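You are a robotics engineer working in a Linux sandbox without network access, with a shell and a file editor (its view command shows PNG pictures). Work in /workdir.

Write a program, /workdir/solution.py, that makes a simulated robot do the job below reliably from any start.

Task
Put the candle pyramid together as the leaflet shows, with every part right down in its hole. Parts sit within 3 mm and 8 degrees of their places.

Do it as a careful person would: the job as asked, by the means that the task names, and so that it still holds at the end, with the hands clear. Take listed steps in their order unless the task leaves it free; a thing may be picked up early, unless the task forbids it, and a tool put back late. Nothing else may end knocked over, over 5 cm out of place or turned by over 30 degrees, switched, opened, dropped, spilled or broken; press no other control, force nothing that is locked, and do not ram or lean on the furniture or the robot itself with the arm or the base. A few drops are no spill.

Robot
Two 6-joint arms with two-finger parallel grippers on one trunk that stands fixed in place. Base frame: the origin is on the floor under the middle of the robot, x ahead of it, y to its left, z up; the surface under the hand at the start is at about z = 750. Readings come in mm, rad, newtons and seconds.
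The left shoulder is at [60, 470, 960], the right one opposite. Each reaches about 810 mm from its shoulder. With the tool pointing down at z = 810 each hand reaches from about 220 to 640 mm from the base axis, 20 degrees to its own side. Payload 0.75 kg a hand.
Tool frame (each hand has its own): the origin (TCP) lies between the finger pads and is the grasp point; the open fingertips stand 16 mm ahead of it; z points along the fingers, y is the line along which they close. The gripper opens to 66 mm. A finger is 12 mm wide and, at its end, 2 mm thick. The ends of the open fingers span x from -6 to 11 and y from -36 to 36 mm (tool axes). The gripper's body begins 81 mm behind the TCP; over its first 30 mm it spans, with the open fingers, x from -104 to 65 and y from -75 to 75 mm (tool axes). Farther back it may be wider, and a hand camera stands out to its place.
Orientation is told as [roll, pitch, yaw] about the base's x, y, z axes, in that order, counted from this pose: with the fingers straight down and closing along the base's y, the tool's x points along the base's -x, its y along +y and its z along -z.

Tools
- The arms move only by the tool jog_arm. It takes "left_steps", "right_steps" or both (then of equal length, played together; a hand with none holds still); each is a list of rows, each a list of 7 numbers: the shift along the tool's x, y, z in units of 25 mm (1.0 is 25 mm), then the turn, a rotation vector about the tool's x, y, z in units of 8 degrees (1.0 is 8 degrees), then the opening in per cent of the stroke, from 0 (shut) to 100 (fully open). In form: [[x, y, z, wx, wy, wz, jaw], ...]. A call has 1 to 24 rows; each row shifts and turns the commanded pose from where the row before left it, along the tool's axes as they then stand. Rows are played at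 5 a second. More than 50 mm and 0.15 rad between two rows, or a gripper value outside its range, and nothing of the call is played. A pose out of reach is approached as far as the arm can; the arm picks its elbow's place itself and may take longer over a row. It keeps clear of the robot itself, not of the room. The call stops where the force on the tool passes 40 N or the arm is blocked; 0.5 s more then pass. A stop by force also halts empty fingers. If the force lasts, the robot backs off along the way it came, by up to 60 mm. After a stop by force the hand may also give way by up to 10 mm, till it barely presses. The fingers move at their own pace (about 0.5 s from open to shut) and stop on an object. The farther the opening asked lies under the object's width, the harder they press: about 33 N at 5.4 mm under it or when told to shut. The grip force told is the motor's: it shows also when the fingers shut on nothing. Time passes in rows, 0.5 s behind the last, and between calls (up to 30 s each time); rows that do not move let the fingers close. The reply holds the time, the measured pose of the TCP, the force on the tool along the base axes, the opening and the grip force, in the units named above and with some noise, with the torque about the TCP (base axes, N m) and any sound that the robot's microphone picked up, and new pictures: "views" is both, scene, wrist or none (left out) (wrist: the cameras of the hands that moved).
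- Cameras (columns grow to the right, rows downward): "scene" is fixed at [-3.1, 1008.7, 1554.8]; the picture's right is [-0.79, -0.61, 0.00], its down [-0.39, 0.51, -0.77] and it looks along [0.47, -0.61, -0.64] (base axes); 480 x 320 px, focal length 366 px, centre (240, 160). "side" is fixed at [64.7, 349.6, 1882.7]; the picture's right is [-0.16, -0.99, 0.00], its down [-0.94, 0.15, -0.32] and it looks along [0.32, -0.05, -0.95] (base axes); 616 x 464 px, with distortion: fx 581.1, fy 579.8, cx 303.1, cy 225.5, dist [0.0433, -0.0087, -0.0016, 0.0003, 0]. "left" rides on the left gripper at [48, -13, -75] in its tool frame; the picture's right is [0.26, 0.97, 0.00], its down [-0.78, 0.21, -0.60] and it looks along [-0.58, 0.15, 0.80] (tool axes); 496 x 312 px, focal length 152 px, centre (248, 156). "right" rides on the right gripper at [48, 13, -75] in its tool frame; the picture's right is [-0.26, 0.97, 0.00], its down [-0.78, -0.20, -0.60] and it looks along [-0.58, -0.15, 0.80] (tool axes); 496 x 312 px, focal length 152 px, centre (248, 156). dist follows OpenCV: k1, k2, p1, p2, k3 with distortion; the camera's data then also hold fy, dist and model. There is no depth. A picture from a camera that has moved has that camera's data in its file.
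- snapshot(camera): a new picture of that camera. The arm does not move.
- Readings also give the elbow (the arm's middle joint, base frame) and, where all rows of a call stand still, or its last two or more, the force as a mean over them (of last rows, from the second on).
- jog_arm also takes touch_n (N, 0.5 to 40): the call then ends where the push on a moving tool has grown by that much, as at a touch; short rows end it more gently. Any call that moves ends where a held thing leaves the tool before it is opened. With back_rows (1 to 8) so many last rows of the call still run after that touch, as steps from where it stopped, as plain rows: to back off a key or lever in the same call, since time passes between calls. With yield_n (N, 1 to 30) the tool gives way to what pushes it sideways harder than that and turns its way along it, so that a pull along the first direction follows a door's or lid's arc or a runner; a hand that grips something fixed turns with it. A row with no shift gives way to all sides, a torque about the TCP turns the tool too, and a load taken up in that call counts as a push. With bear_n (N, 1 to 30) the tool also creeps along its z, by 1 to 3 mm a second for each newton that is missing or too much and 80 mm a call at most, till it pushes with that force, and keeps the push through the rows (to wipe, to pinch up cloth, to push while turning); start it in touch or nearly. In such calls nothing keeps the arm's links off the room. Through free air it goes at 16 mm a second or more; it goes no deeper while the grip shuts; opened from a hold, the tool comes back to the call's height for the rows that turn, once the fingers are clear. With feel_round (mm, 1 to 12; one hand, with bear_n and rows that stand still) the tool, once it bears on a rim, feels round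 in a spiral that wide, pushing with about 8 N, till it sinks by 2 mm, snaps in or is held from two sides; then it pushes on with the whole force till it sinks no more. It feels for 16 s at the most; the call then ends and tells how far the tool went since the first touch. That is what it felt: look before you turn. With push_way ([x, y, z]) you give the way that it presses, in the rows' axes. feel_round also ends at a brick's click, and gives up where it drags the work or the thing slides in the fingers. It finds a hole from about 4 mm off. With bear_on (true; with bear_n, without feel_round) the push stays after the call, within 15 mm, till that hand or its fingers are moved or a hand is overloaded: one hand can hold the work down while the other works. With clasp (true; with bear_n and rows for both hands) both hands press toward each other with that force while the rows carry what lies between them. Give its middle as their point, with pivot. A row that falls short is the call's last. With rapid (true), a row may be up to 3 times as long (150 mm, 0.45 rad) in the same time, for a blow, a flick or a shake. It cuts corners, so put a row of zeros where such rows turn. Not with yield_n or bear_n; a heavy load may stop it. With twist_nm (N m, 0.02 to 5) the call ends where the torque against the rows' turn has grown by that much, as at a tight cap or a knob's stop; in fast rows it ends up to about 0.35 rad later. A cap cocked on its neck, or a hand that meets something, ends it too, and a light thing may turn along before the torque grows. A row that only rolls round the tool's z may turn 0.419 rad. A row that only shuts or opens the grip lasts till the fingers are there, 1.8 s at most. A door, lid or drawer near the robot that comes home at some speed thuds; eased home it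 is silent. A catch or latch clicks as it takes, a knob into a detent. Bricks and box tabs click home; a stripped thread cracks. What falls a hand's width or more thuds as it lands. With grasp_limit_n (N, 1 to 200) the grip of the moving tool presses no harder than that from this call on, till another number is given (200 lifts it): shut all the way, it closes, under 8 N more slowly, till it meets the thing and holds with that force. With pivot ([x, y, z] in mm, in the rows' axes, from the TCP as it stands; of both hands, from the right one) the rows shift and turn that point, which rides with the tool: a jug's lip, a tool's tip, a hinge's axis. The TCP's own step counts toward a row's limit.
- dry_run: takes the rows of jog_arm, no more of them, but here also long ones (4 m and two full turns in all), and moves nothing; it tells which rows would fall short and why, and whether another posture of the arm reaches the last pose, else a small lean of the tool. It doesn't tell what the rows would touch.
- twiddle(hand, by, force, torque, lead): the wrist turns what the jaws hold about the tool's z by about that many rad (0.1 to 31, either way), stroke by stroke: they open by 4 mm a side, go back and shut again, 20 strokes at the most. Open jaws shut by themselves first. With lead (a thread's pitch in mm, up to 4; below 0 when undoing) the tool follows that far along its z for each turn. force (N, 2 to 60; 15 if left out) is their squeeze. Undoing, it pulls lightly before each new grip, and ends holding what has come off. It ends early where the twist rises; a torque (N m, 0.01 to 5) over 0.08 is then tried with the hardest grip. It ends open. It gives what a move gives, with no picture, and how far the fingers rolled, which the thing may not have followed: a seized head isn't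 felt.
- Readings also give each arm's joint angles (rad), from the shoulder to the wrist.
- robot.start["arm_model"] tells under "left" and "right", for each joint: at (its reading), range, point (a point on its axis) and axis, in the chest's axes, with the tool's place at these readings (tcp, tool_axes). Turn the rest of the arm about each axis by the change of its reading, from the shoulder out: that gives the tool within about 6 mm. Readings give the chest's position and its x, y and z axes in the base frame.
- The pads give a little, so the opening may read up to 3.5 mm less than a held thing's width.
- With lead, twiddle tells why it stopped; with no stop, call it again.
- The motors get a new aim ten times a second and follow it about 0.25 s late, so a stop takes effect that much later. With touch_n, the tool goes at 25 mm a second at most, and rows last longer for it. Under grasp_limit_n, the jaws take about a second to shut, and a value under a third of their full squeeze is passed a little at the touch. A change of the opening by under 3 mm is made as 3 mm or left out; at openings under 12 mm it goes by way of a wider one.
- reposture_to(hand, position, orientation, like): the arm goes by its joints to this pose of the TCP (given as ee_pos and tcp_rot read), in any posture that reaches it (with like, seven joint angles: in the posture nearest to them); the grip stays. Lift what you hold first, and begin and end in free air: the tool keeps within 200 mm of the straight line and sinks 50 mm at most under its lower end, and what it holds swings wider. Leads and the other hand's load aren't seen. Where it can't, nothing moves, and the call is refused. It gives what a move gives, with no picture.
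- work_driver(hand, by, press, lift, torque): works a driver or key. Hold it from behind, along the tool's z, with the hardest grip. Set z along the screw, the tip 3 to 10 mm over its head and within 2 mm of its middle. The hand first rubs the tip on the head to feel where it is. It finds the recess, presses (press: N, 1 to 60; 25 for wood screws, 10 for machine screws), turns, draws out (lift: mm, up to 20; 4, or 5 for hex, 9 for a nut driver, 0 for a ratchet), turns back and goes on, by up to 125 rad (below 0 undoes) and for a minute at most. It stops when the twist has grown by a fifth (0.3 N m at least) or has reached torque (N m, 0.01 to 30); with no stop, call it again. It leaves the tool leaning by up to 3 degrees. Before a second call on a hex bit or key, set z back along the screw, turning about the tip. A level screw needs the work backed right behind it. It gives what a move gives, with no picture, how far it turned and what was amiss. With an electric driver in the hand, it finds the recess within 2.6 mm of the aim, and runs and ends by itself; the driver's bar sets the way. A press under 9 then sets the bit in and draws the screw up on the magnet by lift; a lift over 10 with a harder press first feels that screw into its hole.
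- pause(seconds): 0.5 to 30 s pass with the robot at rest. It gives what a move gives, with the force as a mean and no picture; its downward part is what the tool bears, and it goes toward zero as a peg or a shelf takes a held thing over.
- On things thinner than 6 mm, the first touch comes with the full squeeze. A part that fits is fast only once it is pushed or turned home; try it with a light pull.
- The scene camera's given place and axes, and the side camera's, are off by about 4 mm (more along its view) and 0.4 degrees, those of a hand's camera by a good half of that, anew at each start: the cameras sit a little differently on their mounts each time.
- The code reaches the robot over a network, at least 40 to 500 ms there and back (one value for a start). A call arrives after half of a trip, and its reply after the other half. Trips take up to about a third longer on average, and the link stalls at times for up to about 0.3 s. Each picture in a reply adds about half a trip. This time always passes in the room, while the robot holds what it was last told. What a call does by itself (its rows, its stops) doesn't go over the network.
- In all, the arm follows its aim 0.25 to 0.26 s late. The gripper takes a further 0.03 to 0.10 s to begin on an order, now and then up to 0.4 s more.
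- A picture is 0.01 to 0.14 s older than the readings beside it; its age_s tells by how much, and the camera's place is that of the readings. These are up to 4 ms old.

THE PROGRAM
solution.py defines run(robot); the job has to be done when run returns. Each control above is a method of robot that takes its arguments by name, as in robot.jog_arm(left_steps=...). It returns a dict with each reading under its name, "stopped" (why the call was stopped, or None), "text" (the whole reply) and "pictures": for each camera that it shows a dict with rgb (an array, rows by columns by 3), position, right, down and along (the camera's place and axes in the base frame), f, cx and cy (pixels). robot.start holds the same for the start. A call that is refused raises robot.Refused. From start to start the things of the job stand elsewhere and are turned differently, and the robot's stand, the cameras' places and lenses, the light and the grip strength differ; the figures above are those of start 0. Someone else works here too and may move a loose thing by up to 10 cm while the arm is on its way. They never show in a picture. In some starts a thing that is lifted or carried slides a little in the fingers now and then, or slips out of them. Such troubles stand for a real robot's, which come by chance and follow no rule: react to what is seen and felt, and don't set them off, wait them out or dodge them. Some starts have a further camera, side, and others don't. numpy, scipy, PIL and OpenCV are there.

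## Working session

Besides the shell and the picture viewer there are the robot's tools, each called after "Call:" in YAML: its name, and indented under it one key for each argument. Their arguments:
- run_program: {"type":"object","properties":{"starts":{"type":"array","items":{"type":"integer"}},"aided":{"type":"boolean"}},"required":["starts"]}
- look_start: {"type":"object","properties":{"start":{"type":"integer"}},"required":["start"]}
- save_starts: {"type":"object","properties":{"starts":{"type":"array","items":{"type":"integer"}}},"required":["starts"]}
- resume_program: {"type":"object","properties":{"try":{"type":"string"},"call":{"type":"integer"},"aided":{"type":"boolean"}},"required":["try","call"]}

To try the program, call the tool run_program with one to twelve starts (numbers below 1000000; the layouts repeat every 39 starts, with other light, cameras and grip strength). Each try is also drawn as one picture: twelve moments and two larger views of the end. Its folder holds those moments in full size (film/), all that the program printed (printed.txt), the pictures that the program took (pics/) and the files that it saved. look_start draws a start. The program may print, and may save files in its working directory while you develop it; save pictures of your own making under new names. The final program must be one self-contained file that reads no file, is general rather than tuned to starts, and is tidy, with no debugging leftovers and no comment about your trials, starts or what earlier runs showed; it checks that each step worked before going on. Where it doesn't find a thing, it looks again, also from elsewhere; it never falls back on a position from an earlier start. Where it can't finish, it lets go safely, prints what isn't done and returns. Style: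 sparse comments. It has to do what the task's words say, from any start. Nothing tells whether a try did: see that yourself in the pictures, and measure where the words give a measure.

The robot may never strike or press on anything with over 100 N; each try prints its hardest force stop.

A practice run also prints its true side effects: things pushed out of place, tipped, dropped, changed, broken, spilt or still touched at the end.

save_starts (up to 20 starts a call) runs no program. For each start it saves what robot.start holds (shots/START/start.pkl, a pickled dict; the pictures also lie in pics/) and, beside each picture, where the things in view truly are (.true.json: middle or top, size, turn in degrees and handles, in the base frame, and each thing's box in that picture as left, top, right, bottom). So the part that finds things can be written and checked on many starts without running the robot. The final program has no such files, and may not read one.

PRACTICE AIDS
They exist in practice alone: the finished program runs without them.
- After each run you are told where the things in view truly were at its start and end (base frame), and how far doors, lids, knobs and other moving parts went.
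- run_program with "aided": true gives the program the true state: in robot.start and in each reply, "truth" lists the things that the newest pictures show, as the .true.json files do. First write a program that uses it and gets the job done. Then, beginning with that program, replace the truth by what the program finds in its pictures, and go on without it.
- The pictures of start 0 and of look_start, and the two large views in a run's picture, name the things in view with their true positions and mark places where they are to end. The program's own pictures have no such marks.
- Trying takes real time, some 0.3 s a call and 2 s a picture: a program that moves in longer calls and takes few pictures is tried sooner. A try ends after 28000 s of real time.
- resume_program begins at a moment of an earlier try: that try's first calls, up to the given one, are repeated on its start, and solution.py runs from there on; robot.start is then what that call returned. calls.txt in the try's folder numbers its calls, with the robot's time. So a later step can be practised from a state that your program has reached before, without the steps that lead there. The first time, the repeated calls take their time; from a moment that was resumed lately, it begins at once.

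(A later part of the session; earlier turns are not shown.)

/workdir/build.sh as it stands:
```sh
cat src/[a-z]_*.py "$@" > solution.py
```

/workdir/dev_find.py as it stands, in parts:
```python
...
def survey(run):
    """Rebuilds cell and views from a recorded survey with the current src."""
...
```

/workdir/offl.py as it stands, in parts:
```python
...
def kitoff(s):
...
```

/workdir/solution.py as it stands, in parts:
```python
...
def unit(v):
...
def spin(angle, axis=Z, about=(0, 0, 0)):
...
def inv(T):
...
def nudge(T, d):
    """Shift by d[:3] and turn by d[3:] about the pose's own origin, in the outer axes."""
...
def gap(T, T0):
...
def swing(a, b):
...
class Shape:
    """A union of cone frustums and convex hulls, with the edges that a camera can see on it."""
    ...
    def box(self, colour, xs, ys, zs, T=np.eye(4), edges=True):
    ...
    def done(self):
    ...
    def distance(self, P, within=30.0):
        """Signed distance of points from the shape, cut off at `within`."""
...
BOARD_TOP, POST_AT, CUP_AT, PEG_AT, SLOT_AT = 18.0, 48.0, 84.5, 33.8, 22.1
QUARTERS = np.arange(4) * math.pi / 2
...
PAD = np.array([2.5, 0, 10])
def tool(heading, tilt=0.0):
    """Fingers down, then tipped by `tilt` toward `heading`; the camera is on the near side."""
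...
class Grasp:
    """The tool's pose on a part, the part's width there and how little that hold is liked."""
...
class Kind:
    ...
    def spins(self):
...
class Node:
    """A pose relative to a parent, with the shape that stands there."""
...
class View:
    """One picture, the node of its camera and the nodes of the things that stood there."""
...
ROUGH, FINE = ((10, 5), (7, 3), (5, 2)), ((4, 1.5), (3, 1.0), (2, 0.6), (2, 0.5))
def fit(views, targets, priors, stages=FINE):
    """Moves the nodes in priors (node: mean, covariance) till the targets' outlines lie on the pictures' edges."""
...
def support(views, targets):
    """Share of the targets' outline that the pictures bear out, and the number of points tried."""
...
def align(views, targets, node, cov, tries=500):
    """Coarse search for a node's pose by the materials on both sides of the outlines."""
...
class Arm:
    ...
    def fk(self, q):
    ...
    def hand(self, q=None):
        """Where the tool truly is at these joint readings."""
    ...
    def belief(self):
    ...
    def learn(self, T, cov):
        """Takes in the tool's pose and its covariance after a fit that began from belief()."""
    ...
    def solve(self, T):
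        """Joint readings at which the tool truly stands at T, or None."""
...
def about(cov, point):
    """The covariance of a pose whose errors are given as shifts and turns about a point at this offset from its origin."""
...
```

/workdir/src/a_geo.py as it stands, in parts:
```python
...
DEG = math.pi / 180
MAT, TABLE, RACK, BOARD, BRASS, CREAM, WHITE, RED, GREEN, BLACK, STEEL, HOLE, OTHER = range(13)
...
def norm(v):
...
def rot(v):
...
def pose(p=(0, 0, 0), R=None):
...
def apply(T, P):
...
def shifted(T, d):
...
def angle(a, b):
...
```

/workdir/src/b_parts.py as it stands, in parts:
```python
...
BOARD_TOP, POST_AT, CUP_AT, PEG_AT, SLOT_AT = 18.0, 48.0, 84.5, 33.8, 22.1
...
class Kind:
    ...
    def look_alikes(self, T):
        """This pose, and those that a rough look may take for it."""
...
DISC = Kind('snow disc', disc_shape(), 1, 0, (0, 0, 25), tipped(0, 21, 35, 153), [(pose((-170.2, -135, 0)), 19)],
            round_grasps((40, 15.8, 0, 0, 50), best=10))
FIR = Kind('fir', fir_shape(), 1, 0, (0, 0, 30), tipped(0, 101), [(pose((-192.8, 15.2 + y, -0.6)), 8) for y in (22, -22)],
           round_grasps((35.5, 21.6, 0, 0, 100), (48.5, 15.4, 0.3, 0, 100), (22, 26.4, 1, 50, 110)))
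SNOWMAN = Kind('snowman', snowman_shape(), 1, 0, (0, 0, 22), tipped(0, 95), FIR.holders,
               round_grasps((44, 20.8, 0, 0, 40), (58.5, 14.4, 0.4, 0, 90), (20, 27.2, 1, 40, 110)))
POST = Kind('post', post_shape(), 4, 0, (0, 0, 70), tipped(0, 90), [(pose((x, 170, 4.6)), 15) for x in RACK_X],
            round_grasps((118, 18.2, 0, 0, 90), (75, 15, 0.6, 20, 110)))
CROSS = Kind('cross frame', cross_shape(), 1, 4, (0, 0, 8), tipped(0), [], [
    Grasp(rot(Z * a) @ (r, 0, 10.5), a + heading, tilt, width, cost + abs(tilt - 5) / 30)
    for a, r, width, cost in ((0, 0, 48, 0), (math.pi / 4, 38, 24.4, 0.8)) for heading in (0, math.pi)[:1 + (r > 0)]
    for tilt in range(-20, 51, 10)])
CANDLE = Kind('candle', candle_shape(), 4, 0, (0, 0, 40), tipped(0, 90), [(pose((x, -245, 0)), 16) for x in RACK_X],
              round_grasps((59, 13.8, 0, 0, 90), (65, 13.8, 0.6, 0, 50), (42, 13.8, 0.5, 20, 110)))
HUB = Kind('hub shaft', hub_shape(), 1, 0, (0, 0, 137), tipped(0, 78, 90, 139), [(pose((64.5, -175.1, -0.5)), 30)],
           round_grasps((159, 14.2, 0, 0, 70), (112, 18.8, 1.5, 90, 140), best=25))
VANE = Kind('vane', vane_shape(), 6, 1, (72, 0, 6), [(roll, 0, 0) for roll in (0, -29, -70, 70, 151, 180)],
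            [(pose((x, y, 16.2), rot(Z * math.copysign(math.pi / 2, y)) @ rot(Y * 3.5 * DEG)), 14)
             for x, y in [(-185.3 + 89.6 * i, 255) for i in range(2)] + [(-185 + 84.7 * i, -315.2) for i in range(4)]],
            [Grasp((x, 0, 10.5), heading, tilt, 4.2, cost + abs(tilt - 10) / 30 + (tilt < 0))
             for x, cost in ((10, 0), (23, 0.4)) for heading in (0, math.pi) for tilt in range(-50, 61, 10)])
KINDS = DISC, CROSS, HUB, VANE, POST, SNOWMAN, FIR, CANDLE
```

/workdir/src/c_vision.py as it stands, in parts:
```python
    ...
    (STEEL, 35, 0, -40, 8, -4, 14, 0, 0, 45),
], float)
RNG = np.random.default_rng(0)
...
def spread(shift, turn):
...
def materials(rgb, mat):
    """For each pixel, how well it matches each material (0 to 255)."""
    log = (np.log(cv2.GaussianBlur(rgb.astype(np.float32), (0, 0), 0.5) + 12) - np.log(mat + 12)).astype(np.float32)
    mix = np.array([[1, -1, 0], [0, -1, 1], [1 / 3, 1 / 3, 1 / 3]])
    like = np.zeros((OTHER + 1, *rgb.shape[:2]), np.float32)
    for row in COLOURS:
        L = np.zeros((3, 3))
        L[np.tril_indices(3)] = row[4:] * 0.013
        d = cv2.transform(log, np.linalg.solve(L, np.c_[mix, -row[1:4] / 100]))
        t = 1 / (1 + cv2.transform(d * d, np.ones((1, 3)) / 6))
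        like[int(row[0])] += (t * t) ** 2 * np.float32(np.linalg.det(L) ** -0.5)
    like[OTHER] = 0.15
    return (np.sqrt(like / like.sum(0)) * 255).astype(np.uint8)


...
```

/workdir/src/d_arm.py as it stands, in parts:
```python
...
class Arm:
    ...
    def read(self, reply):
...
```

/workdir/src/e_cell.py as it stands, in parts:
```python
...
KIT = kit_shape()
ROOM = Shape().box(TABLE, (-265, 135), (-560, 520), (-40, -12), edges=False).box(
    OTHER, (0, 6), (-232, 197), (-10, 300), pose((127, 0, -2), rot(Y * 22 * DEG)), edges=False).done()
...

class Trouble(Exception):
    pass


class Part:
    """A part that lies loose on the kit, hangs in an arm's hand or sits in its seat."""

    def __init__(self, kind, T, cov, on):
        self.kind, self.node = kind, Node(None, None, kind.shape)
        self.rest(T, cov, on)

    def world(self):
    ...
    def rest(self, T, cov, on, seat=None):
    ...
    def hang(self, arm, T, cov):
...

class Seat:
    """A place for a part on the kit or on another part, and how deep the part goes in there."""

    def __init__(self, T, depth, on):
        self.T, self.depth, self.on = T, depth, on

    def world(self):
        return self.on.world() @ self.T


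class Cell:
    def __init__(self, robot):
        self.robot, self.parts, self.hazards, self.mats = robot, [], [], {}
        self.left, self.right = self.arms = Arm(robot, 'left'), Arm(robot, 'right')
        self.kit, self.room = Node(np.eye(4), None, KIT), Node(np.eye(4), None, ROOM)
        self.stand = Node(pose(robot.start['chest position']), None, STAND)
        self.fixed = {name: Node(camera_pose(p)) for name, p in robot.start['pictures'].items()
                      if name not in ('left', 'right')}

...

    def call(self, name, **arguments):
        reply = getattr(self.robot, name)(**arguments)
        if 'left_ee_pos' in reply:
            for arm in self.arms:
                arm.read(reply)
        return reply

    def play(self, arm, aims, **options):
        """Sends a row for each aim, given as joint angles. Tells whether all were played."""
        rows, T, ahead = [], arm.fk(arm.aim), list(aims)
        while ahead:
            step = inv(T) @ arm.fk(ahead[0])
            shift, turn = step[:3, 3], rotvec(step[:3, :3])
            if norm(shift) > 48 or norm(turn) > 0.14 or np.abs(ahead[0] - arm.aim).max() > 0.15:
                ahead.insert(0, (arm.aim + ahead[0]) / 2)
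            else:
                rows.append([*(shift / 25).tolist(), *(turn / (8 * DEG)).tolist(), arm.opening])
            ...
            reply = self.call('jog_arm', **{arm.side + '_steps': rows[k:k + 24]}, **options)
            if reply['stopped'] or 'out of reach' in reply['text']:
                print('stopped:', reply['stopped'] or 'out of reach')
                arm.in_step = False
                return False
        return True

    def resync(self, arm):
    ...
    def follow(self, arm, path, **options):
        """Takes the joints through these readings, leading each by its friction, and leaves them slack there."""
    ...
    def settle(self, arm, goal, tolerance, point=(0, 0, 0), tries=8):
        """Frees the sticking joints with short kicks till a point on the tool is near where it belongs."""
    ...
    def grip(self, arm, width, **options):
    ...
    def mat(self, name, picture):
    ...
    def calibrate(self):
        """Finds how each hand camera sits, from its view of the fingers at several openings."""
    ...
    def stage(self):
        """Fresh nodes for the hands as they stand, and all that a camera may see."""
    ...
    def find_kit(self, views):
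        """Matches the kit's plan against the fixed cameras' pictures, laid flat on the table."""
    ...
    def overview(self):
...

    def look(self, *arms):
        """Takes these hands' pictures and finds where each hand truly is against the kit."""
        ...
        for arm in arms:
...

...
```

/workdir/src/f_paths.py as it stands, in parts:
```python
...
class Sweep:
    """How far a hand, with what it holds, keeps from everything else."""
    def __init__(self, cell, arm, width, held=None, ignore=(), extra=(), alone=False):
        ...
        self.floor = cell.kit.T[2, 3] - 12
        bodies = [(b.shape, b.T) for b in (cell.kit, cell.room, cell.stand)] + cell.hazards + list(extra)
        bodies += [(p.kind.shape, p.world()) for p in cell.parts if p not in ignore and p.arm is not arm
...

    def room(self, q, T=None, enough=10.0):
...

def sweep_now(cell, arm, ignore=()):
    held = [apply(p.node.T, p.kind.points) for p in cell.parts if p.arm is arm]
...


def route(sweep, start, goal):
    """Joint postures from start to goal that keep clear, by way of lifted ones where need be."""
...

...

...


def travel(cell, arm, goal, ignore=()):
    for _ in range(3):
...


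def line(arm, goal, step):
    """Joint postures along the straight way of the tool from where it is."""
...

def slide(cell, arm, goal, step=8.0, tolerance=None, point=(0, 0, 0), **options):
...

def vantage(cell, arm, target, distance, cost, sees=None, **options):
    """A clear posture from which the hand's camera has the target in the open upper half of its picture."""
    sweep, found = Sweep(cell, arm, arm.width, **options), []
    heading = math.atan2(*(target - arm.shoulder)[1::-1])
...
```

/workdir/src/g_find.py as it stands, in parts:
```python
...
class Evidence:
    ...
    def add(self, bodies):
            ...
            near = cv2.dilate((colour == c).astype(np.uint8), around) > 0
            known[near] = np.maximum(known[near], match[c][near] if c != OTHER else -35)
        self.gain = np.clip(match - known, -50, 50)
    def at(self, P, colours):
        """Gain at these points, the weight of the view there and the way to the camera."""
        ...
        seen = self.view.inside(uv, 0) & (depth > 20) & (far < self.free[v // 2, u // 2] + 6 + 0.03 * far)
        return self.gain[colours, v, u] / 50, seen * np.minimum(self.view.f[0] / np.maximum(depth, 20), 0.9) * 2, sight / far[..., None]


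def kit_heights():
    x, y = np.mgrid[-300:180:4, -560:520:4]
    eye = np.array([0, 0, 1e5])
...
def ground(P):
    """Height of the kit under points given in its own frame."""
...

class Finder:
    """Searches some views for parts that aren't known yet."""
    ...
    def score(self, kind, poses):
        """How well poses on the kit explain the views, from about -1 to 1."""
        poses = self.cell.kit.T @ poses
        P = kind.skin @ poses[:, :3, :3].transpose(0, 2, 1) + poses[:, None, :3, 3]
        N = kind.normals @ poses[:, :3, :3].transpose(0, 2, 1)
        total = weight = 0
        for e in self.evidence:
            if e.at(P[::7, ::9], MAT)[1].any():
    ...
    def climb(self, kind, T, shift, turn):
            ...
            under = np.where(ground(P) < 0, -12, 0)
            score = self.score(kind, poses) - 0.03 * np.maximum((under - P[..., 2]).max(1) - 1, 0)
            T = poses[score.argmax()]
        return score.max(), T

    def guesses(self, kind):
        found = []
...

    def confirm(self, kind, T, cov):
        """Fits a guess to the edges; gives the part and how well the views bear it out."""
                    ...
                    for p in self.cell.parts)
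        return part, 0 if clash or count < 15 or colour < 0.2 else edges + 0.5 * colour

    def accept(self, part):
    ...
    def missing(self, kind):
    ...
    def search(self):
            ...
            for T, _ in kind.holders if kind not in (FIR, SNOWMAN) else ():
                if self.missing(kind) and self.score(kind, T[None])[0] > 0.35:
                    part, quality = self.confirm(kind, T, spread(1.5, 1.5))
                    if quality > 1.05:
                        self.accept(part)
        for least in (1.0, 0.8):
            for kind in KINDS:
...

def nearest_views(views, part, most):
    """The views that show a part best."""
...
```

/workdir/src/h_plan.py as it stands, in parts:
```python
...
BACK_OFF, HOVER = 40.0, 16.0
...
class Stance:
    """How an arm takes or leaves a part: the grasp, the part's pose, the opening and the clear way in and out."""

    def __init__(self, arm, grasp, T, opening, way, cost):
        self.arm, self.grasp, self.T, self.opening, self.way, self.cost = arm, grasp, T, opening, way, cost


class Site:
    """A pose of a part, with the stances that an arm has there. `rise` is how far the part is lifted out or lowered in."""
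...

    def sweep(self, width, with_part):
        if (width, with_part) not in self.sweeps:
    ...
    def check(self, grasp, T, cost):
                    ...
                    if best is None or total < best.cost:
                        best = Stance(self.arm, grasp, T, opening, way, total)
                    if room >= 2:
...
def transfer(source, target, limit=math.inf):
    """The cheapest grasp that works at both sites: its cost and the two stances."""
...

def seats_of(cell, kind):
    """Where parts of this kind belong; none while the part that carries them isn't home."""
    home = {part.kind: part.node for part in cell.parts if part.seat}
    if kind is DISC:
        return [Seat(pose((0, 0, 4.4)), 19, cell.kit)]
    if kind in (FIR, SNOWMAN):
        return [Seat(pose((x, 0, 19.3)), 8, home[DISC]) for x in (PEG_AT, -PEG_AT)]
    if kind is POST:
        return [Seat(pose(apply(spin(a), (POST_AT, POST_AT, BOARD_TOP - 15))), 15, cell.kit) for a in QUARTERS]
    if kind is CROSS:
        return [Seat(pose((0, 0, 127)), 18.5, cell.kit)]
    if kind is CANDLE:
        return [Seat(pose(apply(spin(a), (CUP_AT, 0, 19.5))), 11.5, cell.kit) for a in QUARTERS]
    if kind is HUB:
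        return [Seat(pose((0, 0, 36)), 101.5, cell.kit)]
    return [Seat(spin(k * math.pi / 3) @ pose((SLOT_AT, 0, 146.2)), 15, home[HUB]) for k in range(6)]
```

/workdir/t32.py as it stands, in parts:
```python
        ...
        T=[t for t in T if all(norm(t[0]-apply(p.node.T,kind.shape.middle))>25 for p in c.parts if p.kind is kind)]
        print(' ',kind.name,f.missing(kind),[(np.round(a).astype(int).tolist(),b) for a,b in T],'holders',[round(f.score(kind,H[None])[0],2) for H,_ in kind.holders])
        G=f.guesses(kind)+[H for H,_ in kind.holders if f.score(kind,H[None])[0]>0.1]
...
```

```bash
cd /workdir && cat >> t34.py <<'EOF'
s=open('src/c_vision.py').read(); a=s.index('    (MAT, '); b=s.index('], float)')
s=s[:a]+tb+'\n    (STEEL, 45, 0, -30, 12, -5, 18, 0, 0, 70),\n'+s[b:]
s=s.replace("""    log = (np.log(cv2.GaussianBlur(rgb.astype(np.float32), (0, 0), 0.5) + 12) - np.log(mat + 12)).astype(np.float32)
""","""    rgb = cv2.GaussianBlur(rgb.astype(np.float32), (0, 0), 0.5)
    log = (np.log((rgb + 12) / (340 - rgb)) - np.log((mat + 12) / (340 - mat))).astype(np.float32)
""")
open('src/c_vision.py','w').write(s)
EOF
python t34.py > /dev/null; python - <<'EOF'
s=open('/workdir/src/g_find.py').read()
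s=s.replace("np.mgrid[-300:180:4, -560:520:4]","np.mgrid[-292:164:4, -472:440:4]")
s=s.replace("self.score(kind, T[None])[0] > 0.35:","self.score(kind, T[None])[0] > -0.1:").replace("if quality > 1.05:","if quality > 0.75:")
s=s.replace("colour < 0.2 else","colour < 0.0 else")
open('/workdir/src/g_find.py','w').write(s)
EOF
sed -i 's/\[round(f.score(kind,H\[None\])\[0\],2) for H,_ in kind.holders\]/np.array([f.score(kind,H[None])[0] for H,_ in kind.holders])/' t32.py; python t32.py 0 3 9 12 14 16 26 29 31 34
```

```text
start 0
  snowman 1 [([-219, 94, 31], 0)] holders [-0.77 -0.76]
     climb 0.56 at [167 -46  34] 108 -> q 0.00 col 0.56
     climb 0.54 at [161  12  30] 117 -> q 0.00 col 0.54
start 3
  snowman 1 [([-72, 131, 31], 0)] holders [-0.8 -0.7]
     climb 0.57 at [ 156 -191   27] 107 -> q 0.00 col 0.57
     climb 0.56 at [ 157 -188   31] 88 -> q 0.00 col 0.56
  fir 1 [([-39, 212, 32], 0)] holders [-0.7 -0.7]
     climb 0.22 at [-42 214  31] 2 -> q 0.70 col 0.20
     climb 0.13 at [-43 208  17] 89 -> q 0.38 col 0.10
start 9
start 12
start 14
  cross frame 1 [([86, 321, 5], 0)] holders []
     climb 0.18 at [ 79 348   5] 1 -> q 0.33 col 0.15
     climb 0.06 at [116 324   4] 12 -> q 0.27 col 0.08
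  snowman 1 [([-182, 211, 31], 0)] holders [-0.72 -0.67]
     climb 0.56 at [ 156 -186   33] 125 -> q 0.00 col 0.56
     climb 0.55 at [158 -64  31] 98 -> q 0.00 col 0.54
start 16
start 26
  snowman 1 [([-214, -34, 31], 0)] holders [-0.81 -0.76]
     climb 0.53 at [166  -2  26] 119 -> q 0.00 col 0.53
     climb 0.53 at [ 162 -183   33] 99 -> q 0.00 col 0.53
start 29
start 31
  snowman 1 [([-44, -139, 31], 0)] holders [-0.77 -0.71]
     climb 0.64 at [ 153 -193   19] 117 -> q 0.00 col 0.64
     climb 0.64 at [ 153 -194   19] 129 -> q 0.00 col 0.64
start 34
  snowman 1 [([-53, -173, 31], 0)] holders [-0.73 -0.63]
     climb 0.65 at [ 160 -194   21] 124 -> q 0.00 col 0.65
     climb 0.63 at [164 -54  28] 113 -> q 0.00 col 0.63
```

```bash
cd /workdir && python - <<'EOF'
s=open('/workdir/src/g_find.py').read()
a=s.index('def kit_heights'); b=s.index('class Finder:')
s=s[:a]+'''LOW, PITCH = np.array([-300, -480, -10]), np.array([4, 4, 6])
VOXELS = (LOW + np.moveaxis(np.mgrid[:125, :235, :20], 0, -1) * PITCH).astype(np.float32)


'''+s[b:]
s=s.replace("""            P = kind.skin @ poses[:, :3, :3].transpose(0, 2, 1) + poses[:, None, :3, 3]
            under = np.where(ground(P) < 0, -12, 0)
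            score = self.score(kind, poses) - 0.03 * np.maximum((under - P[..., 2]).max(1) - 1, 0)
""","""            score = self.score(kind, poses)
""")
a=s.index('    def guesses'); b=s.index('    def confirm')
s=s[:a]+'''    def volume(self, colour):
        """The views' mean gain for a material at each voxel over the kit."""
        P = apply(self.cell.kit.T, VOXELS).astype(np.float32)
        total, weight = np.zeros((2, *P.shape[:3]), np.float32)
        for k in range(P.shape[2]):
            for e in self.evidence:
                gain, seen, _ = e.at(P[:, :, k], colour)
                total[:, :, k] += gain * seen
                weight[:, :, k] += seen
        return np.pad(np.moveaxis(total / (weight + 0.7), 2, 0), ((0, 0), (40, 40), (40, 40)), constant_values=-0.3)

    def guesses(self, kind, most=8):
        """The best poses among all that the part may rest in."""
        volume, points = self.volume(kind.colour), kind.skin[kind.colours == kind.colour][:40] - kind.key
        nx, ny = VOXELS.shape[:2]
        best, which, poses = np.full((nx, ny), -np.inf), np.zeros((nx, ny), int), []
        for R, level in itertools.product(kind.rests, (-7, 0, BOARD_TOP)):
            height = level - ((kind.points - kind.key) @ R[2]).min()
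            for turn in range(0, 360 // (kind.folds or (1 if R[2, 2] < 0.99 else 360)), 12):
                Q = rot(Z * turn * DEG) @ R
                cells = np.rint((points @ Q.T + (height - LOW[2]) * Z) / PITCH).astype(int) + (40, 40, 0)
                heat = sum(volume[k, i:i + nx, j:j + ny] for i, j, k in cells if 0 <= k < len(volume)) / len(cells)
                which[heat > best], best = len(poses), np.maximum(best, heat)
                poses.append(pose(height * Z - Q @ kind.key, Q))
        peaks = np.argwhere((best == cv2.dilate(best, np.ones((9, 9)))) & (best > 0))
        peaks = sorted(map(tuple, peaks), key=lambda p: -best[p])[:most]
        return [shifted(poses[which[p]], VOXELS[p][0] * (1, 1, 0)) for p in peaks]

'''+s[b:]
a=s.index('        for least in (1.0, 0.8):'); b=s.index('def nearest_views')
s=s[:a]+'''        for least in (0.95, 0.68):
            for kind in KINDS:
                guesses = self.guesses(kind) + [T for T, _ in kind.holders] if self.missing(kind) else []
                while self.missing(kind):
                    climbed = sorted((self.climb(kind, T, (4, 4, 4), (7, 7, 7)) for T in guesses
                                      if self.score(kind, T[None])[0] > 0), key=lambda c: -c[0])
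                    tried = [self.confirm(kind, U, spread(4, 7)) for score, T in climbed[:4] if score > 0.1
                             for U in kind.look_alikes(T)]
                    part, quality = max(tried, key=lambda t: t[1], default=(None, 0))
                    if quality < least:
                        break
                    self.accept(part)


'''+s[b:]
s=s.replace("""        return self.gain[colours, v, u] / 50, seen * np.minimum(self.view.f[0] / np.maximum(depth, 20), 0.9) * 2, sight / far[..., None]
""","""        weight = seen * np.minimum(2 * self.view.f[0] / np.maximum(depth, 20), 1.8)
        return self.gain[colours, v, u] / 50, weight, sight / far[..., None]
""")
s=s.replace("match[c][near] if c != OTHER else -35)","match[c][near] if c != OTHER else -35)")
open('/workdir/src/g_find.py','w').write(s)
s=open('/workdir/src/b_parts.py').read()
import re
s=re.sub(r"        self.girth = .*\n","",s)
open('/workdir/src/b_parts.py','w').write(s)
EOF
cat > t32.py <<'EOF'
exec(open('dev_find.py').read())
TN={'snow disc':DISC,'wooden fir':FIR,'wooden snowman':SNOWMAN,'turned post':POST,'pyramid candle':CANDLE,'cross frame':CROSS,'hub shaft':HUB,'wooden vane':VANE}
for s in sys.argv[1:]:
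    c,views,truth=survey(f'runs/014_start{s}'); t0=time.time(); Q={}
    f=Finder(c,views); oc=f.confirm
    def conf(*a):
        p,q=oc(*a); Q[p]=q; return p,q
    f.confirm=conf
    f.search(); print('start',s,'%.0f s'%(time.time()-t0),'weakest',[(p.kind.name[:4],round(float(Q[p]),2)) for p in sorted(c.parts,key=Q.get)[:3]])
    off=offl.kitoff(int(s))+(525,290,762)
    for t in truth:
        kind=TN[t['name']]; ctr=np.array(t['centre'])-off
        def mid(p):
            P=apply(p.node.T,kind.points); return (P.min(0)+P.max(0))/2
        ps=[p for p in c.parts if p.kind is kind]; p=min(ps,key=lambda p:norm(mid(p)-ctr),default=None)
        if p is None or norm(apply(p.node.T,(kind.points.min(0)+kind.points.max(0))/2)-ctr)>3.5 or abs(angle(p.node.T[:3,2],Z)/DEG-t['tilt'])>6:
            print('   ',kind.name,ctr,t['tilt'],'found',p and (apply(p.node.T,(kind.points.min(0)+kind.points.max(0))/2),round(angle(p.node.T[:3,2],Z)/DEG),round(float(Q[p]),2)))
    if any(f.missing(k) for k in KINDS): print('    missing',{k.name:f.missing(k) for k in KINDS if f.missing(k)})
EOF
(python t32.py 0 3 9 12 14 > v/a.txt &  python t32.py 16 26 29 31 34 > v/b.txt; wait); cat v/a.txt v/b.txt
```

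```text
start 0 17 s weakest [('fir', 0.95), ('cand', 1.12), ('cand', 1.14)]
start 3 18 s weakest [('fir', 0.71), ('cand', 0.92), ('cand', 1.0)]
    candle [ -89. -247.   36.] 10 found (array([ -89.66, -247.71,   40.24]), 13, 1.06)
    candle [  -2. -248.   36.] 10 found (array([  -3.27, -247.44,   35.08]), 1, 0.92)
start 9 18 s weakest [('fir', 0.98), ('cand', 1.12), ('post', 1.14)]
start 12 15 s weakest [('cand', 1.05), ('fir', 1.05), ('snow', 1.12)]
start 14 19 s weakest [('cand', 1.1), ('post', 1.11), ('snow', 1.13)]
start 16 19 s weakest [('snow', 0.81), ('fir', 0.9), ('post', 1.1)]
    snowman [-183.   97.   12.] 95 found (array([-183.79,   87.24,    6.  ]), 119, 0.81)
start 26 19 s weakest [('cand', 0.89), ('fir', 0.92), ('cand', 0.92)]
    candle [  -3. -248.   36.] 8 found (array([  -4.07, -247.24,   35.02]), 1, 0.89)
start 29 15 s weakest [('cand', 0.96), ('post', 1.09), ('cand', 1.12)]
start 31 16 s weakest [('cand', 0.87), ('cand', 1.01), ('post', 1.17)]
    candle [  -3. -248.   36.] 9 found (array([  -4.04, -246.73,   35.77]), 1, 0.87)
start 34 17 s weakest [('fir', 0.99), ('cand', 1.05), ('snow', 1.14)]
```

```bash
cd /workdir && python - <<'EOF'
s=open('src/e_cell.py').read()
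s=s.replace('''class Trouble(Exception):
    pass
''','''class Trouble(Exception):
    pass


class Lost(Trouble):
    """A part isn't where it was believed to be."""

    def __init__(self, part):
        super().__init__('the %s is not where it was' % part.kind.name)
        self.part = part
''')
a=s.index('class Seat:'); b=s.index('class Cell:')
s=s[:a]+'''class Seat:
    """A place for a part on the kit or on another part. `gates` are the heights over it where the part meets a rim."""

    def __init__(self, T, gates, on, final=False):
        self.T, self.gates, self.on, self.final = T, gates, on, final

    def world(self):
        return self.on.world() @ self.T


'''+s[b:]
s=s.replace('''    def call(self, name, **arguments):
        reply = getattr(self.robot, name)(**arguments)
''','''    def held(self, arm):
        return next((part for part in self.parts if part.arm is arm), None)

    def call(self, name, **arguments):
        try:
            reply = getattr(self.robot, name)(**arguments)
        except self.robot.Refused as error:
            self.left.in_step = self.right.in_step = False
            raise Trouble('refused: %s' % error)
''')
s=s.replace('''            if reply['stopped'] or 'out of reach' in reply['text']:
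                print('stopped:', reply['stopped'] or 'out of reach')
                arm.in_step = False
                return False
        return True
''','''            arm.in_step = not reply['stopped'] and 'out of reach' not in reply['text']
            if self.held(arm) and arm.width < 1.2:
                raise Lost(self.held(arm))
            if not arm.in_step:
                return False
        return True
''')
a=s.index('    def look(self, *arms):')
s=s[:a]+'''    def look(self, arm, pressed=False):
        """Takes the hand's picture and finds where the hand truly is against the kit; a pressed hand teaches nothing."""
        picture = self.call('snapshot', camera=arm.side)['pictures'][arm.side]
        bodies = [body for body in self.stage() if body is not arm.body]
        view = View(picture, Node(arm.mount, arm.node), self.mat(arm.side, picture), bodies, arm.node)
        mean, cov = arm.belief()
        cov = cov + pressed * spread(2, 0.6)
        vague = np.trace(cov[3:, 3:]) > (1.2 * DEG) ** 2
        for attempt in range(3):
            if vague or attempt:
                align([view], [self.kit], arm.node, cov if vague else cov + spread(5, 0.7) * attempt ** 2, 900)
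            found = fit([view], [self.kit], {arm.node: (mean, cov)}, ROUGH[1:] + FINE)[arm.node]
            view.score, count = support([view], [self.kit])
            view.sure = view.score > 0.55 and count > 40
            if view.sure:
                if not pressed:
                    arm.learn(arm.node.T, found)
                break
            arm.node.T = mean
        return view
'''
open('src/e_cell.py','w').write(s)

s=open('src/f_paths.py').read()
a=s.index('def sweep_now'); b=s.index('def route')
s=s[:a]+'''def sweep_now(cell, arm):
    part = cell.held(arm)
    width, held = (arm.width, apply(part.node.T, part.kind.points)) if part else (max(arm.width, arm.opening * 0.66), None)
    sweep = Sweep(cell, arm, width, held, extra=cell.hazards)
    return sweep if sweep.room(arm.q) > 0 else Sweep(cell, arm, width, held)


'''+s[b:]
s=s.replace("(cell.kit, cell.room, cell.stand)] + cell.hazards + list(extra)","(cell.kit, cell.room, cell.stand)] + list(extra)")
a=s.index('def travel'); b=s.index('def line')
s=s[:a]+'''def travel(cell, arm, goal, short=False):
    """Goes to a posture; with `short`, only as far as there is ample room."""
    for _ in range(3):
        sweep = sweep_now(cell, arm)
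        way, path = route(sweep, arm.q, goal), []
        for a, b in zip(way, way[1:]):
            count = 2 + int(max(norm(arm.fk(a)[:3, 3] - arm.fk(b)[:3, 3]) / 26, np.abs(b - a).max() / 0.085))
            path += [a + (b - a) * (0.5 * s + 1.5 * s * s - s ** 3) for s in np.arange(1, count + 1) / count]
        while short and path and sweep.room(path[-1], enough=16.0) < 16:
            path.pop()
        if not path or cell.follow(arm, path) and np.abs(arm.q - path[-1]).max() < 2.5 * DEG:
            return
        arm.in_step = False
    raise Trouble('the %s arm is held up' % arm.side)


def solved(arm, T):
    q = arm.solve(T)
    if q is None:
        raise Trouble('out of the reach of the %s arm' % arm.side)
    return q


def reach(cell, arm, T):
    """Goes to a pose; where that is tight, the hand takes its bearings first."""
    if sweep_now(cell, arm).room(solved(arm, T), enough=12.0) < 12:
        travel(cell, arm, solved(arm, T), short=True)
        cell.look(arm)
    travel(cell, arm, solved(arm, T))


'''+s[b:]
a=s.index('def line'); b=s.index('def vantage')
s=s[:a]+'''def slide(cell, arm, goal, step=8.0, tolerance=None, point=PAD):
    """Moves the tool in a straight line, and then, if asked, trims till a point on it is within the tolerance."""
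    start = arm.hand()
    d = gap(goal, start)
    length = max(norm(d[:3]), norm(d[3:]) * 200)
    count = 1 + int(length / step)
    path = [solved(arm, nudge(start, d * k / count)) for k in range(1, count + 1)]
    if np.abs(np.diff([arm.q, *path], axis=0)).max() > 0.7:
        raise Trouble('no straight way for the %s arm' % arm.side)
    if (length > 3 or not tolerance or not arm.in_step) and not cell.follow(arm, path):
        raise Trouble('the %s arm is held up' % arm.side)
    if tolerance:
        cell.settle(arm, path[-1], tolerance, point)


'''+s[b:]
s=s.replace("sweep, found = Sweep(cell, arm, arm.width, **options), []","sweep, found = Sweep(cell, arm, arm.width, extra=cell.hazards), []").replace("sees=None, **options):","sees=None):")
open('src/f_paths.py','w').write(s)

s=open('src/h_plan.py').read()
a=s.index('class Site:'); b=s.index('    def sweep(')
s=s[:a]+'''def clearance(cell, part, T, within=10.0):
    """The least distance of a part at this pose from the kit and the other parts."""
    P = apply(T, part.kind.points)
    bodies = [(KIT, cell.kit.T), (ROOM, cell.room.T)] + [(p.kind.shape, p.world()) for p in cell.parts if p is not part]
    return min(shape.distance(apply(inv(U), P), within).min() for shape, U in bodies)


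class Site:
    """A pose of a part, with the stances that an arm has there. `rise` is how far the part is lifted out or lowered in."""

    def __init__(self, cell, arm, part, T, rise=10.0, spins=None):
        self.cell, self.arm, self.part, self.T = cell, arm, part, T
        self.rise = next((h for h in np.arange(rise, 160, 6) if clearance(cell, part, shifted(T, Z * h)) > 6), 160)
        self.spins, self.ignore = part.kind.spins() if spins is None else spins, [part]
        self.sweeps, self.reached, self.best = {}, {}, {}

'''+s[b:]
s=s.replace('''    def __init__(self, arm, grasp, T, opening, way, cost):
        self.arm, self.grasp, self.T, self.opening, self.way, self.cost = arm, grasp, T, opening, way, cost''','''    def __init__(self, site, grasp, T, opening, way, cost):
        self.arm, self.rise = site.arm, site.rise
        self.grasp, self.T, self.opening, self.way, self.cost = grasp, T, opening, way, cost''')
s=s.replace("Stance(self.arm, grasp","Stance(self, grasp")
a=s.index('def seats_of')
s=s[:a]+'''def seats_of(cell, kind):
    """Where parts of this kind belong."""
    home = {part.kind: part.node for part in cell.parts if part.seat}
    if kind in (FIR, SNOWMAN):
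        return [Seat(pose((x, 0, 19.3)), [8], home[DISC], True) for x in (PEG_AT, -PEG_AT)]
    if kind is VANE:
        return [Seat(spin(k * math.pi / 3) @ pose((SLOT_AT, 0, 146.2)), [15], home[HUB], True) for k in range(6)]
    at, gates = {DISC: ((0, 0, 4.4), [19]), POST: ((POST_AT, POST_AT, 3), [15]), CROSS: ((0, 0, 127), [18.5]),
                 CANDLE: ((CUP_AT, 0, 19.5), [11.5]), HUB: ((0, 0, 36), [101.5, 17.4])}[kind]
    return [Seat(pose(apply(spin(a), at)), gates, cell.kit, True) for a in QUARTERS[:kind.count]]


def vacant(cell, part, seats):
    others = [p.world()[:3, 3] for p in cell.parts if p is not part]
    return [seat for seat in seats if all(norm(seat.world()[:3, 3] - at) > 9 for at in others)]


def holders_of(cell, part):
    seats = vacant(cell, part, [Seat(T, [depth], cell.kit) for T, depth in part.kind.holders])
    return [seat for seat in seats if clearance(cell, part, shifted(seat.world(), Z * (seat.gates[0] + 8))) > 4]


def site_at(cell, arm, part, seat):
    return Site(cell, arm, part, seat.world(), seat.gates[0] + HOVER if seat.gates else HOVER, None if seat.gates else [0.0])
'''
open('src/h_plan.py','w').write(s)
EOF
cat > src/i_hands.py <<'EOF'


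# ---------------------------------------------------------------- taking and leaving parts

PECKS = [(0, 0), (0, 0), (1, 0), (-1, 0), (0, 1), (0, -1), (2, 0), (-2, 0), (1.2, 1.3), (-1.2, -1.3), (1.2, -1.3), (-1.2, 1.3)]


def matched(kind, T, like):
    """Among a part's equal poses, the one that is nearest to `like`."""
    if not kind.folds:
        return pose(T[:3, 3], swing(like[:3, 2], T[:3, 2]) @ like[:3, :3])
    return min((T @ spin(a) for a in kind.spins()), key=lambda U: norm(gap(U, like)[3:]))


def track(views, part, *drifts):
    """Fits a part to fresh views, allowing it ever larger moves. Tells how well they bear it out, None if it is hidden."""
    node, start, best = part.node, part.node.T, None
    if support(views, [node])[1] < 12:
        return None
    for k, drift in enumerate(drifts):
        node.T, cov = start, part.cov + drift
        if k:
            align(views, [node], node, cov)
        found = fit(views, [node], {node: (start, cov)}, ROUGH[2:] + FINE)[node]
        score = support(views, [node])[0]
        if best is None or score > best[0] + 0.07:
            best = score, node.T, found
        if score > 0.8:
            break
    score, node.T, part.cov = best if best[0] > 0.4 else (best[0], start, part.cov)
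    return score


def track_loose(view, part):
    key = part.node.T[:3, :3] @ part.kind.key
    score = track([view], part, about(spread(0.7, 1), key), about(spread(6, 10), key))
    if score is not None and score < 0.45:
        raise Lost(part)


def track_held(view, part):
    pad = PAD - part.node.T[:3, 3]
    score = track([view], part, about(spread((0.15, 0.1, 0.15), 0.4), pad), about(spread((4, 0.3, 4), (4, 10, 4)), pad))
    if score is not None and score < 0.4:
        track([view], part, about(spread(1, 1), pad), about(spread((5, 0.3, 5), (6, 30, 6)), pad))


def track_carrier(cell, view, seat):
    """The disc and the hub turn freely and have some play."""
    for part in cell.parts:
        if part.node is seat.on:
            track([view], part, spread(0.15, (0.3, 0.3, 3)), spread(0.3, (0.8, 0.8, 15)))


def take(cell, part, stance):
    """Grasps a part and lifts it clear. False if it turns out to lie otherwise than the plan assumed."""
    arm, grasp = stance.arm, stance.grasp

    def goal(back):
        return shifted(matched(part.kind, part.world(), stance.T) @ grasp.T, stance.way * back)

    arm.opening = stance.opening / 0.66
    reach(cell, arm, goal(BACK_OFF))
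    for back, tolerance in ((13, 1.5), (0, 0.7), (0, 0.7), (0, None)):
        track_loose(cell.look(arm), part)
        moved, left = gap(goal(0), stance.T @ grasp.T), gap(goal(0), arm.hand())
        if back and (norm(moved[:3]) > 4 or norm(moved[3:]) > 7 * DEG):
            return False
        if tolerance is None or norm(left[:3]) < 1.0:
            break
        slide(cell, arm, goal(back), 6.0, tolerance)
    T = inv(arm.hand()) @ part.world()
    cell.grip(arm, 0)
    if not -4.5 < arm.width - grasp.width < 2.5 or arm.width < 1.2:
        cell.grip(arm, stance.opening)
        slide(cell, arm, goal(BACK_OFF))
        raise Trouble('the grip on the %s is wrong' % part.kind.name)
    pinched = apply(matched(part.kind, T, inv(grasp.T)) @ grasp.T, PAD)
    T = shifted(T, -Y * pinched[1])
    part.hang(arm, T, about(spread((0.8, 0.3, 0.6), 2), PAD - T[:3, 3]))
    slide(cell, arm, shifted(arm.hand(), Z * stance.rise), 5.0)
    track_held(cell.look(arm), part)
    return True


def grasp_now(part, planned):
    """The planned grasp, corrected to how the part hangs in the hand."""
    grasp = Grasp((0, 0, 0), 0, 0, planned.width, 0)
    grasp.T = inv(matched(part.kind, part.node.T, inv(planned.T)))
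    return grasp


class Insertion:
    """Lowers a held part into a seat, aiming by the hand's camera and trying around the aim where a rim stops it."""

    def __init__(self, cell, part, seat, stance):
        self.cell, self.part, self.seat, self.stance, self.arm = cell, part, seat, stance, stance.arm
        self.offset = np.zeros(3)

    def goal(self, height):
        T = shifted(matched(self.part.kind, self.seat.world(), self.stance.T), Z * height + self.offset)
        return T @ grasp_now(self.part, self.stance.grasp).T

    def miss(self, T=None):
        """Where the part's tip is from the aim at the bottom of the seat."""
        return (self.part.world() if T is None else T)[:3, 3] - self.seat.world()[:3, 3] - self.offset

    def observe(self, pressed=False):
        view = self.cell.look(self.arm, pressed)
        track_carrier(self.cell, view, self.seat)
        track_held(view, self.part)
        return self.miss(self.part.node.world())

    def move(self, height, step=6.0, tolerance=None):
        slide(self.cell, self.arm, self.goal(height), step, tolerance, self.part.node.T[:3, 3])

    def aim(self, height):
        for _ in range(4):
            self.move(height, 4.0, 0.4)
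            miss = self.observe()
            if norm(miss[:2]) < 0.55 and abs(miss[2] - height) < 1.2:
                return

    def enter(self, gate):
        ahead = unit((self.seat.world()[:3, 3] - apply(self.arm.hand(), self.arm.mount[:3, 3])) * (1, 1, 0))
        for a, b in PECKS:
            self.offset = a * ahead + b * np.cross(Z, ahead)
            self.aim(gate + 2.5)
            self.move(gate - 5, 2.5)
            if self.observe(True)[2] < gate - 3:
                return
            slide(self.cell, self.arm, shifted(self.arm.hand(), Z * 5), 2.5)
        raise Trouble('the %s does not go in' % self.part.kind.name)

    def sink(self, height):
        """Goes down in short steps for as long as the part follows."""
        while self.miss()[2] > height + 1:
            before = self.miss()[2]
            self.move(max(before - 6, height), 3.0)
            if self.miss()[2] > before - 0.4 * min(6, before - height):
                return

    def run(self):
        cell, arm, stance = self.cell, self.arm, self.stance
        reach(cell, arm, self.goal(stance.rise))
        self.observe()
        for gate in self.seat.gates or [0]:
            if self.miss()[2] > gate + HOVER + 8:
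                self.move(gate + HOVER - 4, 5.0)
                self.observe()
            if gate:
                self.enter(gate)
        self.sink(-2.0)
        T = shifted(self.part.world(), -Z * self.miss()[2])
        cell.grip(arm, stance.opening)
        self.part.rest(T, spread(0.5, 1), self.seat.on)
        slide(cell, arm, shifted(arm.hand(), stance.way * BACK_OFF), 6.0)


def seated(cell, views, part, seat):
    """Measures a part that should be in a seat, and notes whether it is."""
    track_carrier(cell, views[0], seat)
    target = matched(part.kind, seat.world(), part.world())
    part.rest(target, spread((0.3, 0.3, 2.5), (2, 2, 2)), seat.on)
    score = track(views, part, spread(0.1, 0.1), spread((4, 4, 7), 8))
    if score is not None and score < 0.45:
        raise Lost(part)
    d = gap(part.world(), target)
    good = norm(d[:2]) < 2 and d[2] < 2 and angle(part.world()[:3, 2], target[:3, 2]) < 7 * DEG
    part.seat = seat if good and seat.final else None
    return good
EOF
cat > x6.py <<'EOF'


PARKS = {'left': (300, 620, 1060), 'right': (300, -520, 1060)}
LID = Shape().box(OTHER, (-290, 130), (-480, 440), (0, 175), edges=False).done()
SPOTS = {'left': ((-150, 300), (20, 320), (-160, 80), (-10, 0), (-170, -120), (0, -170)), 'right': ((-160, -360), (20, -350), (-80, -200))}

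def park(cell, arm):
    travel(cell, arm, arm.solve(pose(PARKS[arm.side], tool(0))))

def run(robot):
    c = Cell(robot); L, R = c.arms
    c.calibrate(); c.find_kit(c.overview()); views = [c.look(L), c.look(R)]
    K = c.kit.T
    c.hazards = [(LID, K)]
    park(c, R)
    for arm in (L,):
        for x, y in SPOTS[arm.side]:
            q = vantage(c, arm, apply(K, (x, y, 20)), 270, lambda sight, far: far / 150 + 1.5 * abs(sight[2] + 0.85))
            if q is not None: travel(c, arm, q); views.append(c.look(arm))
    f = Finder(c, views + c.overview()); f.search(); c.hazards = []; del f, views
    print('parts', len(c.parts))
    for kind in (DISC, FIR, SNOWMAN, POST, CROSS, CANDLE, HUB, VANE):
        for n in range(kind.count + 2):
            loose = [p for p in c.parts if p.kind is kind and not p.seat]
            if not loose: break
            best = None
            for seat in sorted(vacant(c, loose[0], seats_of(c, kind)), key=lambda s: -norm(s.world()[:3, 3] - L.shoulder)):
                for p in loose:
                    t = transfer(Site(c, L, p, p.world()), site_at(c, L, p, seat), best[0] if best else math.inf)
                    if t: best = (*t, p, seat)
                if best: break
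            if not best: print('no plan', kind.name); break
            cost, a, b, p, seat = best
            if not take(c, p, a): continue
            Insertion(c, p, seat, b).run()
            seated(c, [c.look(L)], p, seat)
            if kind in (DISC, HUB):
                v = c.look(L); best = (-1,)
                for U in kind.look_alikes(p.node.T):
                    p.node.T = U; fit([v], [p.node], {p.node: (U, spread(0.3, (0.5, 0.5, 10)))}, ROUGH[2:] + FINE); s = support([v], [p.node])[0]
                    if s > best[0]: best = (s, p.node.T)
                p.node.T = best[1]
    park(c, L)
EOF
cat > dev_trace.py <<'EOF'


_LOG = []
def _say(*a):
    s = ' '.join(x if isinstance(x, str) else 'None' if x is None else np.array2string(np.round(np.asarray(x, float), 2 if np.ndim(x) == 0 else 1), separator=',', max_line_width=200, formatter={'all': lambda v: '%g' % v}) for x in a)
    s = '%4d %s' % (getattr(_ROBOT[0], 'n', 0), s)
    _LOG.append(s)
    if type(_ROBOT[0]).__name__ != 'Replay':
        with open('trace.txt', 'a') as f: f.write(s + '\n')
_ROBOT = [None]
def _wrap(owner, name, after, before=None):
    f = owner[name] if isinstance(owner, dict) else getattr(owner, name)
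    def g(*a, **k):
        if before: before(*a, **k)
        try: r = f(*a, **k)
        except Trouble as e: _say('!', name, str(e)); raise
        if after: after(r, *a, **k)
        return r
    if isinstance(owner, dict): owner[name] = g
    else: setattr(owner, name, g)
def _tilt(T): return angle(T[:3, 2], Z) / DEG
def _inhand(p, g):
    d = gap(grasp_now(p, g).T @ pose(PAD), g.T @ pose(PAD)); R = g.T[:3, :3]
    return np.r_[d[:3] @ R, d[3:] @ R / DEG]
_G = globals(); _S = [None]
_wrap(Cell, '__init__', None, lambda c, r: _ROBOT.__setitem__(0, r))
_wrap(Cell, 'call', lambda r, c, name, **k: r.get('stopped') and _say('stopped', r['stopped']))
_wrap(Cell, 'look', lambda v, c, arm, *a: None if v.sure else _say('unsure look', v.score))
_wrap(_G, 'track', lambda r, *a: _S.append(r))
_wrap(_G, 'take', lambda r, c, p, s: _say('taken', 'w', s.arm.width, 'inhand', _inhand(p, s.grasp), 's', _S[-1]) if r else _say('replan'),
      lambda c, p, s: _say('== take', p.kind.name, s.arm.side, 'at', (inv(c.kit.T) @ p.world())[:3, 3].round(), 'tilt', round(_tilt(p.world())), 'grasp', apply(s.grasp.T, PAD).round(), round(_tilt(s.grasp.T @ spin(math.pi, X))), 'tool', round(180 - _tilt(s.T @ s.grasp.T)), 'open', s.opening, 'cost', s.cost, 't', s.arm.reply['time']))
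_wrap(Insertion, 'observe', lambda r, i, pressed=False: _say('  pressed' if pressed else '  obs', r, 'rd', i.miss()[2], 'tilt', round(_tilt(i.part.node.world()), 1), 's', _S[-1], *(('off', i.offset[:2]) if i.offset.any() else ())))
_wrap(Insertion, 'sink', lambda r, i, h: _say('  sunk', i.miss(), 'F', i.arm.reply[i.arm.side + '_force']))
_wrap(Insertion, 'run', None, lambda i: _say('-- leave', 'final' if i.seat.final else 'relay', (inv(i.cell.kit.T) @ i.seat.world())[:3, 3].round(), 'tool', round(180 - _tilt(i.stance.T @ i.stance.grasp.T)), 'open', i.stance.opening, 'cost', i.stance.cost))
_wrap(_G, 'seated', lambda r, c, v, p, s: _say('seated' if r else 'NOT SEATED', p.world()[:3, 3] - s.world()[:3, 3], 'tilt', round(_tilt(p.world()), 1), 's', _S[-1]))
EOF
sh build.sh x6.py dev_trace.py dev_log.py && python -c "
import ast;ast.parse(open('solution.py').read())" && python -m pyflakes solution.py 2>/dev/null | head
```

```text
(no output)
```

Call:
run_program:
  starts: [22]
  aided: true

```text
start 22: the program crashed; ended at 346 s after 204 calls; force stops 0; side effects: none; picture: runs/015_start22/film.png
truly, at the start (base frame, mm): snow disc middle [355.0, 155.0, 787.0], turned -90.0 degrees; wooden fir middle [380.0, 382.0, 794.0], turned -167.0 degrees; wooden snowman middle [370.0, 302.0, 793.0], turned 32.0 degrees; turned post middle [360.0, 460.0, 838.0], turned -90.0 degrees; pyramid candle middle [360.0, 45.0, 797.0], turned -90.0 degrees; turned post middle [440.0, 460.0, 838.0], turned -90.0 degrees; pyramid candle middle [440.0, 45.0, 797.0], turned -90.0 degrees; turned post middle [520.0, 460.0, 838.0], turned -90.0 degrees; pyramid candle middle [520.0, 45.0, 797.0], turned -90.0 degrees; turned post middle [600.0, 460.0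, 838.0], turned -90.0 degrees; pyramid candle middle [600.0, 45.0, 797.0], turned -90.0 degrees; cross frame middle [553.0, 608.0, 767.0], turned 81.0 degrees; hub shaft middle [589.0, 113.0, 848.0], turned -90.0 degrees; wooden vane middle [340.0, 594.0, 777.0], turned 90.0 degrees; wooden vane middle [430.0, 594.0, 777.0], turned 90.0 degrees; wooden vane middle [340.0, -75.0, 777.0], turned -90.0 degrees
truly, at the end (base frame, mm): snow disc middle [525.0, 290.0, 793.0], turned -45.0 degrees; wooden fir middle [380.0, 382.0, 794.0], turned -167.0 degrees; wooden snowman middle [370.0, 302.0, 793.0], turned 32.0 degrees; turned post middle [360.0, 460.0, 838.0], turned -90.0 degrees; pyramid candle middle [360.0, 45.0, 797.0], turned -90.0 degrees; turned post middle [440.0, 460.0, 838.0], turned -90.0 degrees; pyramid candle middle [440.0, 45.0, 797.0], turned -90.0 degrees; turned post middle [520.0, 460.0, 838.0], turned -90.0 degrees; pyramid candle middle [520.0, 45.0, 797.0], turned -90.0 degrees; turned post middle [600.0, 460.0, 838.0], turned -90.0 degrees; pyramid candle middle [600.0, 45.0, 797.0], turned -90.0 degrees; cross frame middle [553.0, 608.0, 767.0], turned 81.0 degrees; hub shaft middle [589.0, 113.0, 848.0], turned -90.0 degrees; wooden vane middle [340.0, 594.0, 777.0], turned 90.0 degrees; wooden vane middle [430.0, 594.0, 777.0], turned 90.0 degrees; wooden vane middle [340.0, -75.0, 777.0], turned -90.0 degrees
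parts 19
Traceback (most recent call last):
  File "solution.py", line 1821, in run
    _run(robot if type(robot).__name__ == 'Replay' else _Rec(robot))
    ~~~~^^^^^^^^^^^^^^^^^^^^^^^^^^^^^^^^^^^^^^^^^^^^^^^^^^^^^^^^^^^^
  File "solution.py", line 1749, in run
    for seat in sorted(vacant(c, loose[0], seats_of(c, kind)), key=lambda s: -norm(s.world()[:3, 3] - L.shoulder)):
                                           ~~~~~~~~^^^^^^^^^
  File "solution.py", line 1532, in seats_of
    return [Seat(pose((x, 0, 19.3)), [8], home[DISC], True) for x in (PEG_AT, -PEG_AT)]
                                          ~~~~^^^^^^
KeyError: <<run_path>.Kind object at 0x7fc3bc0c57f0>
```

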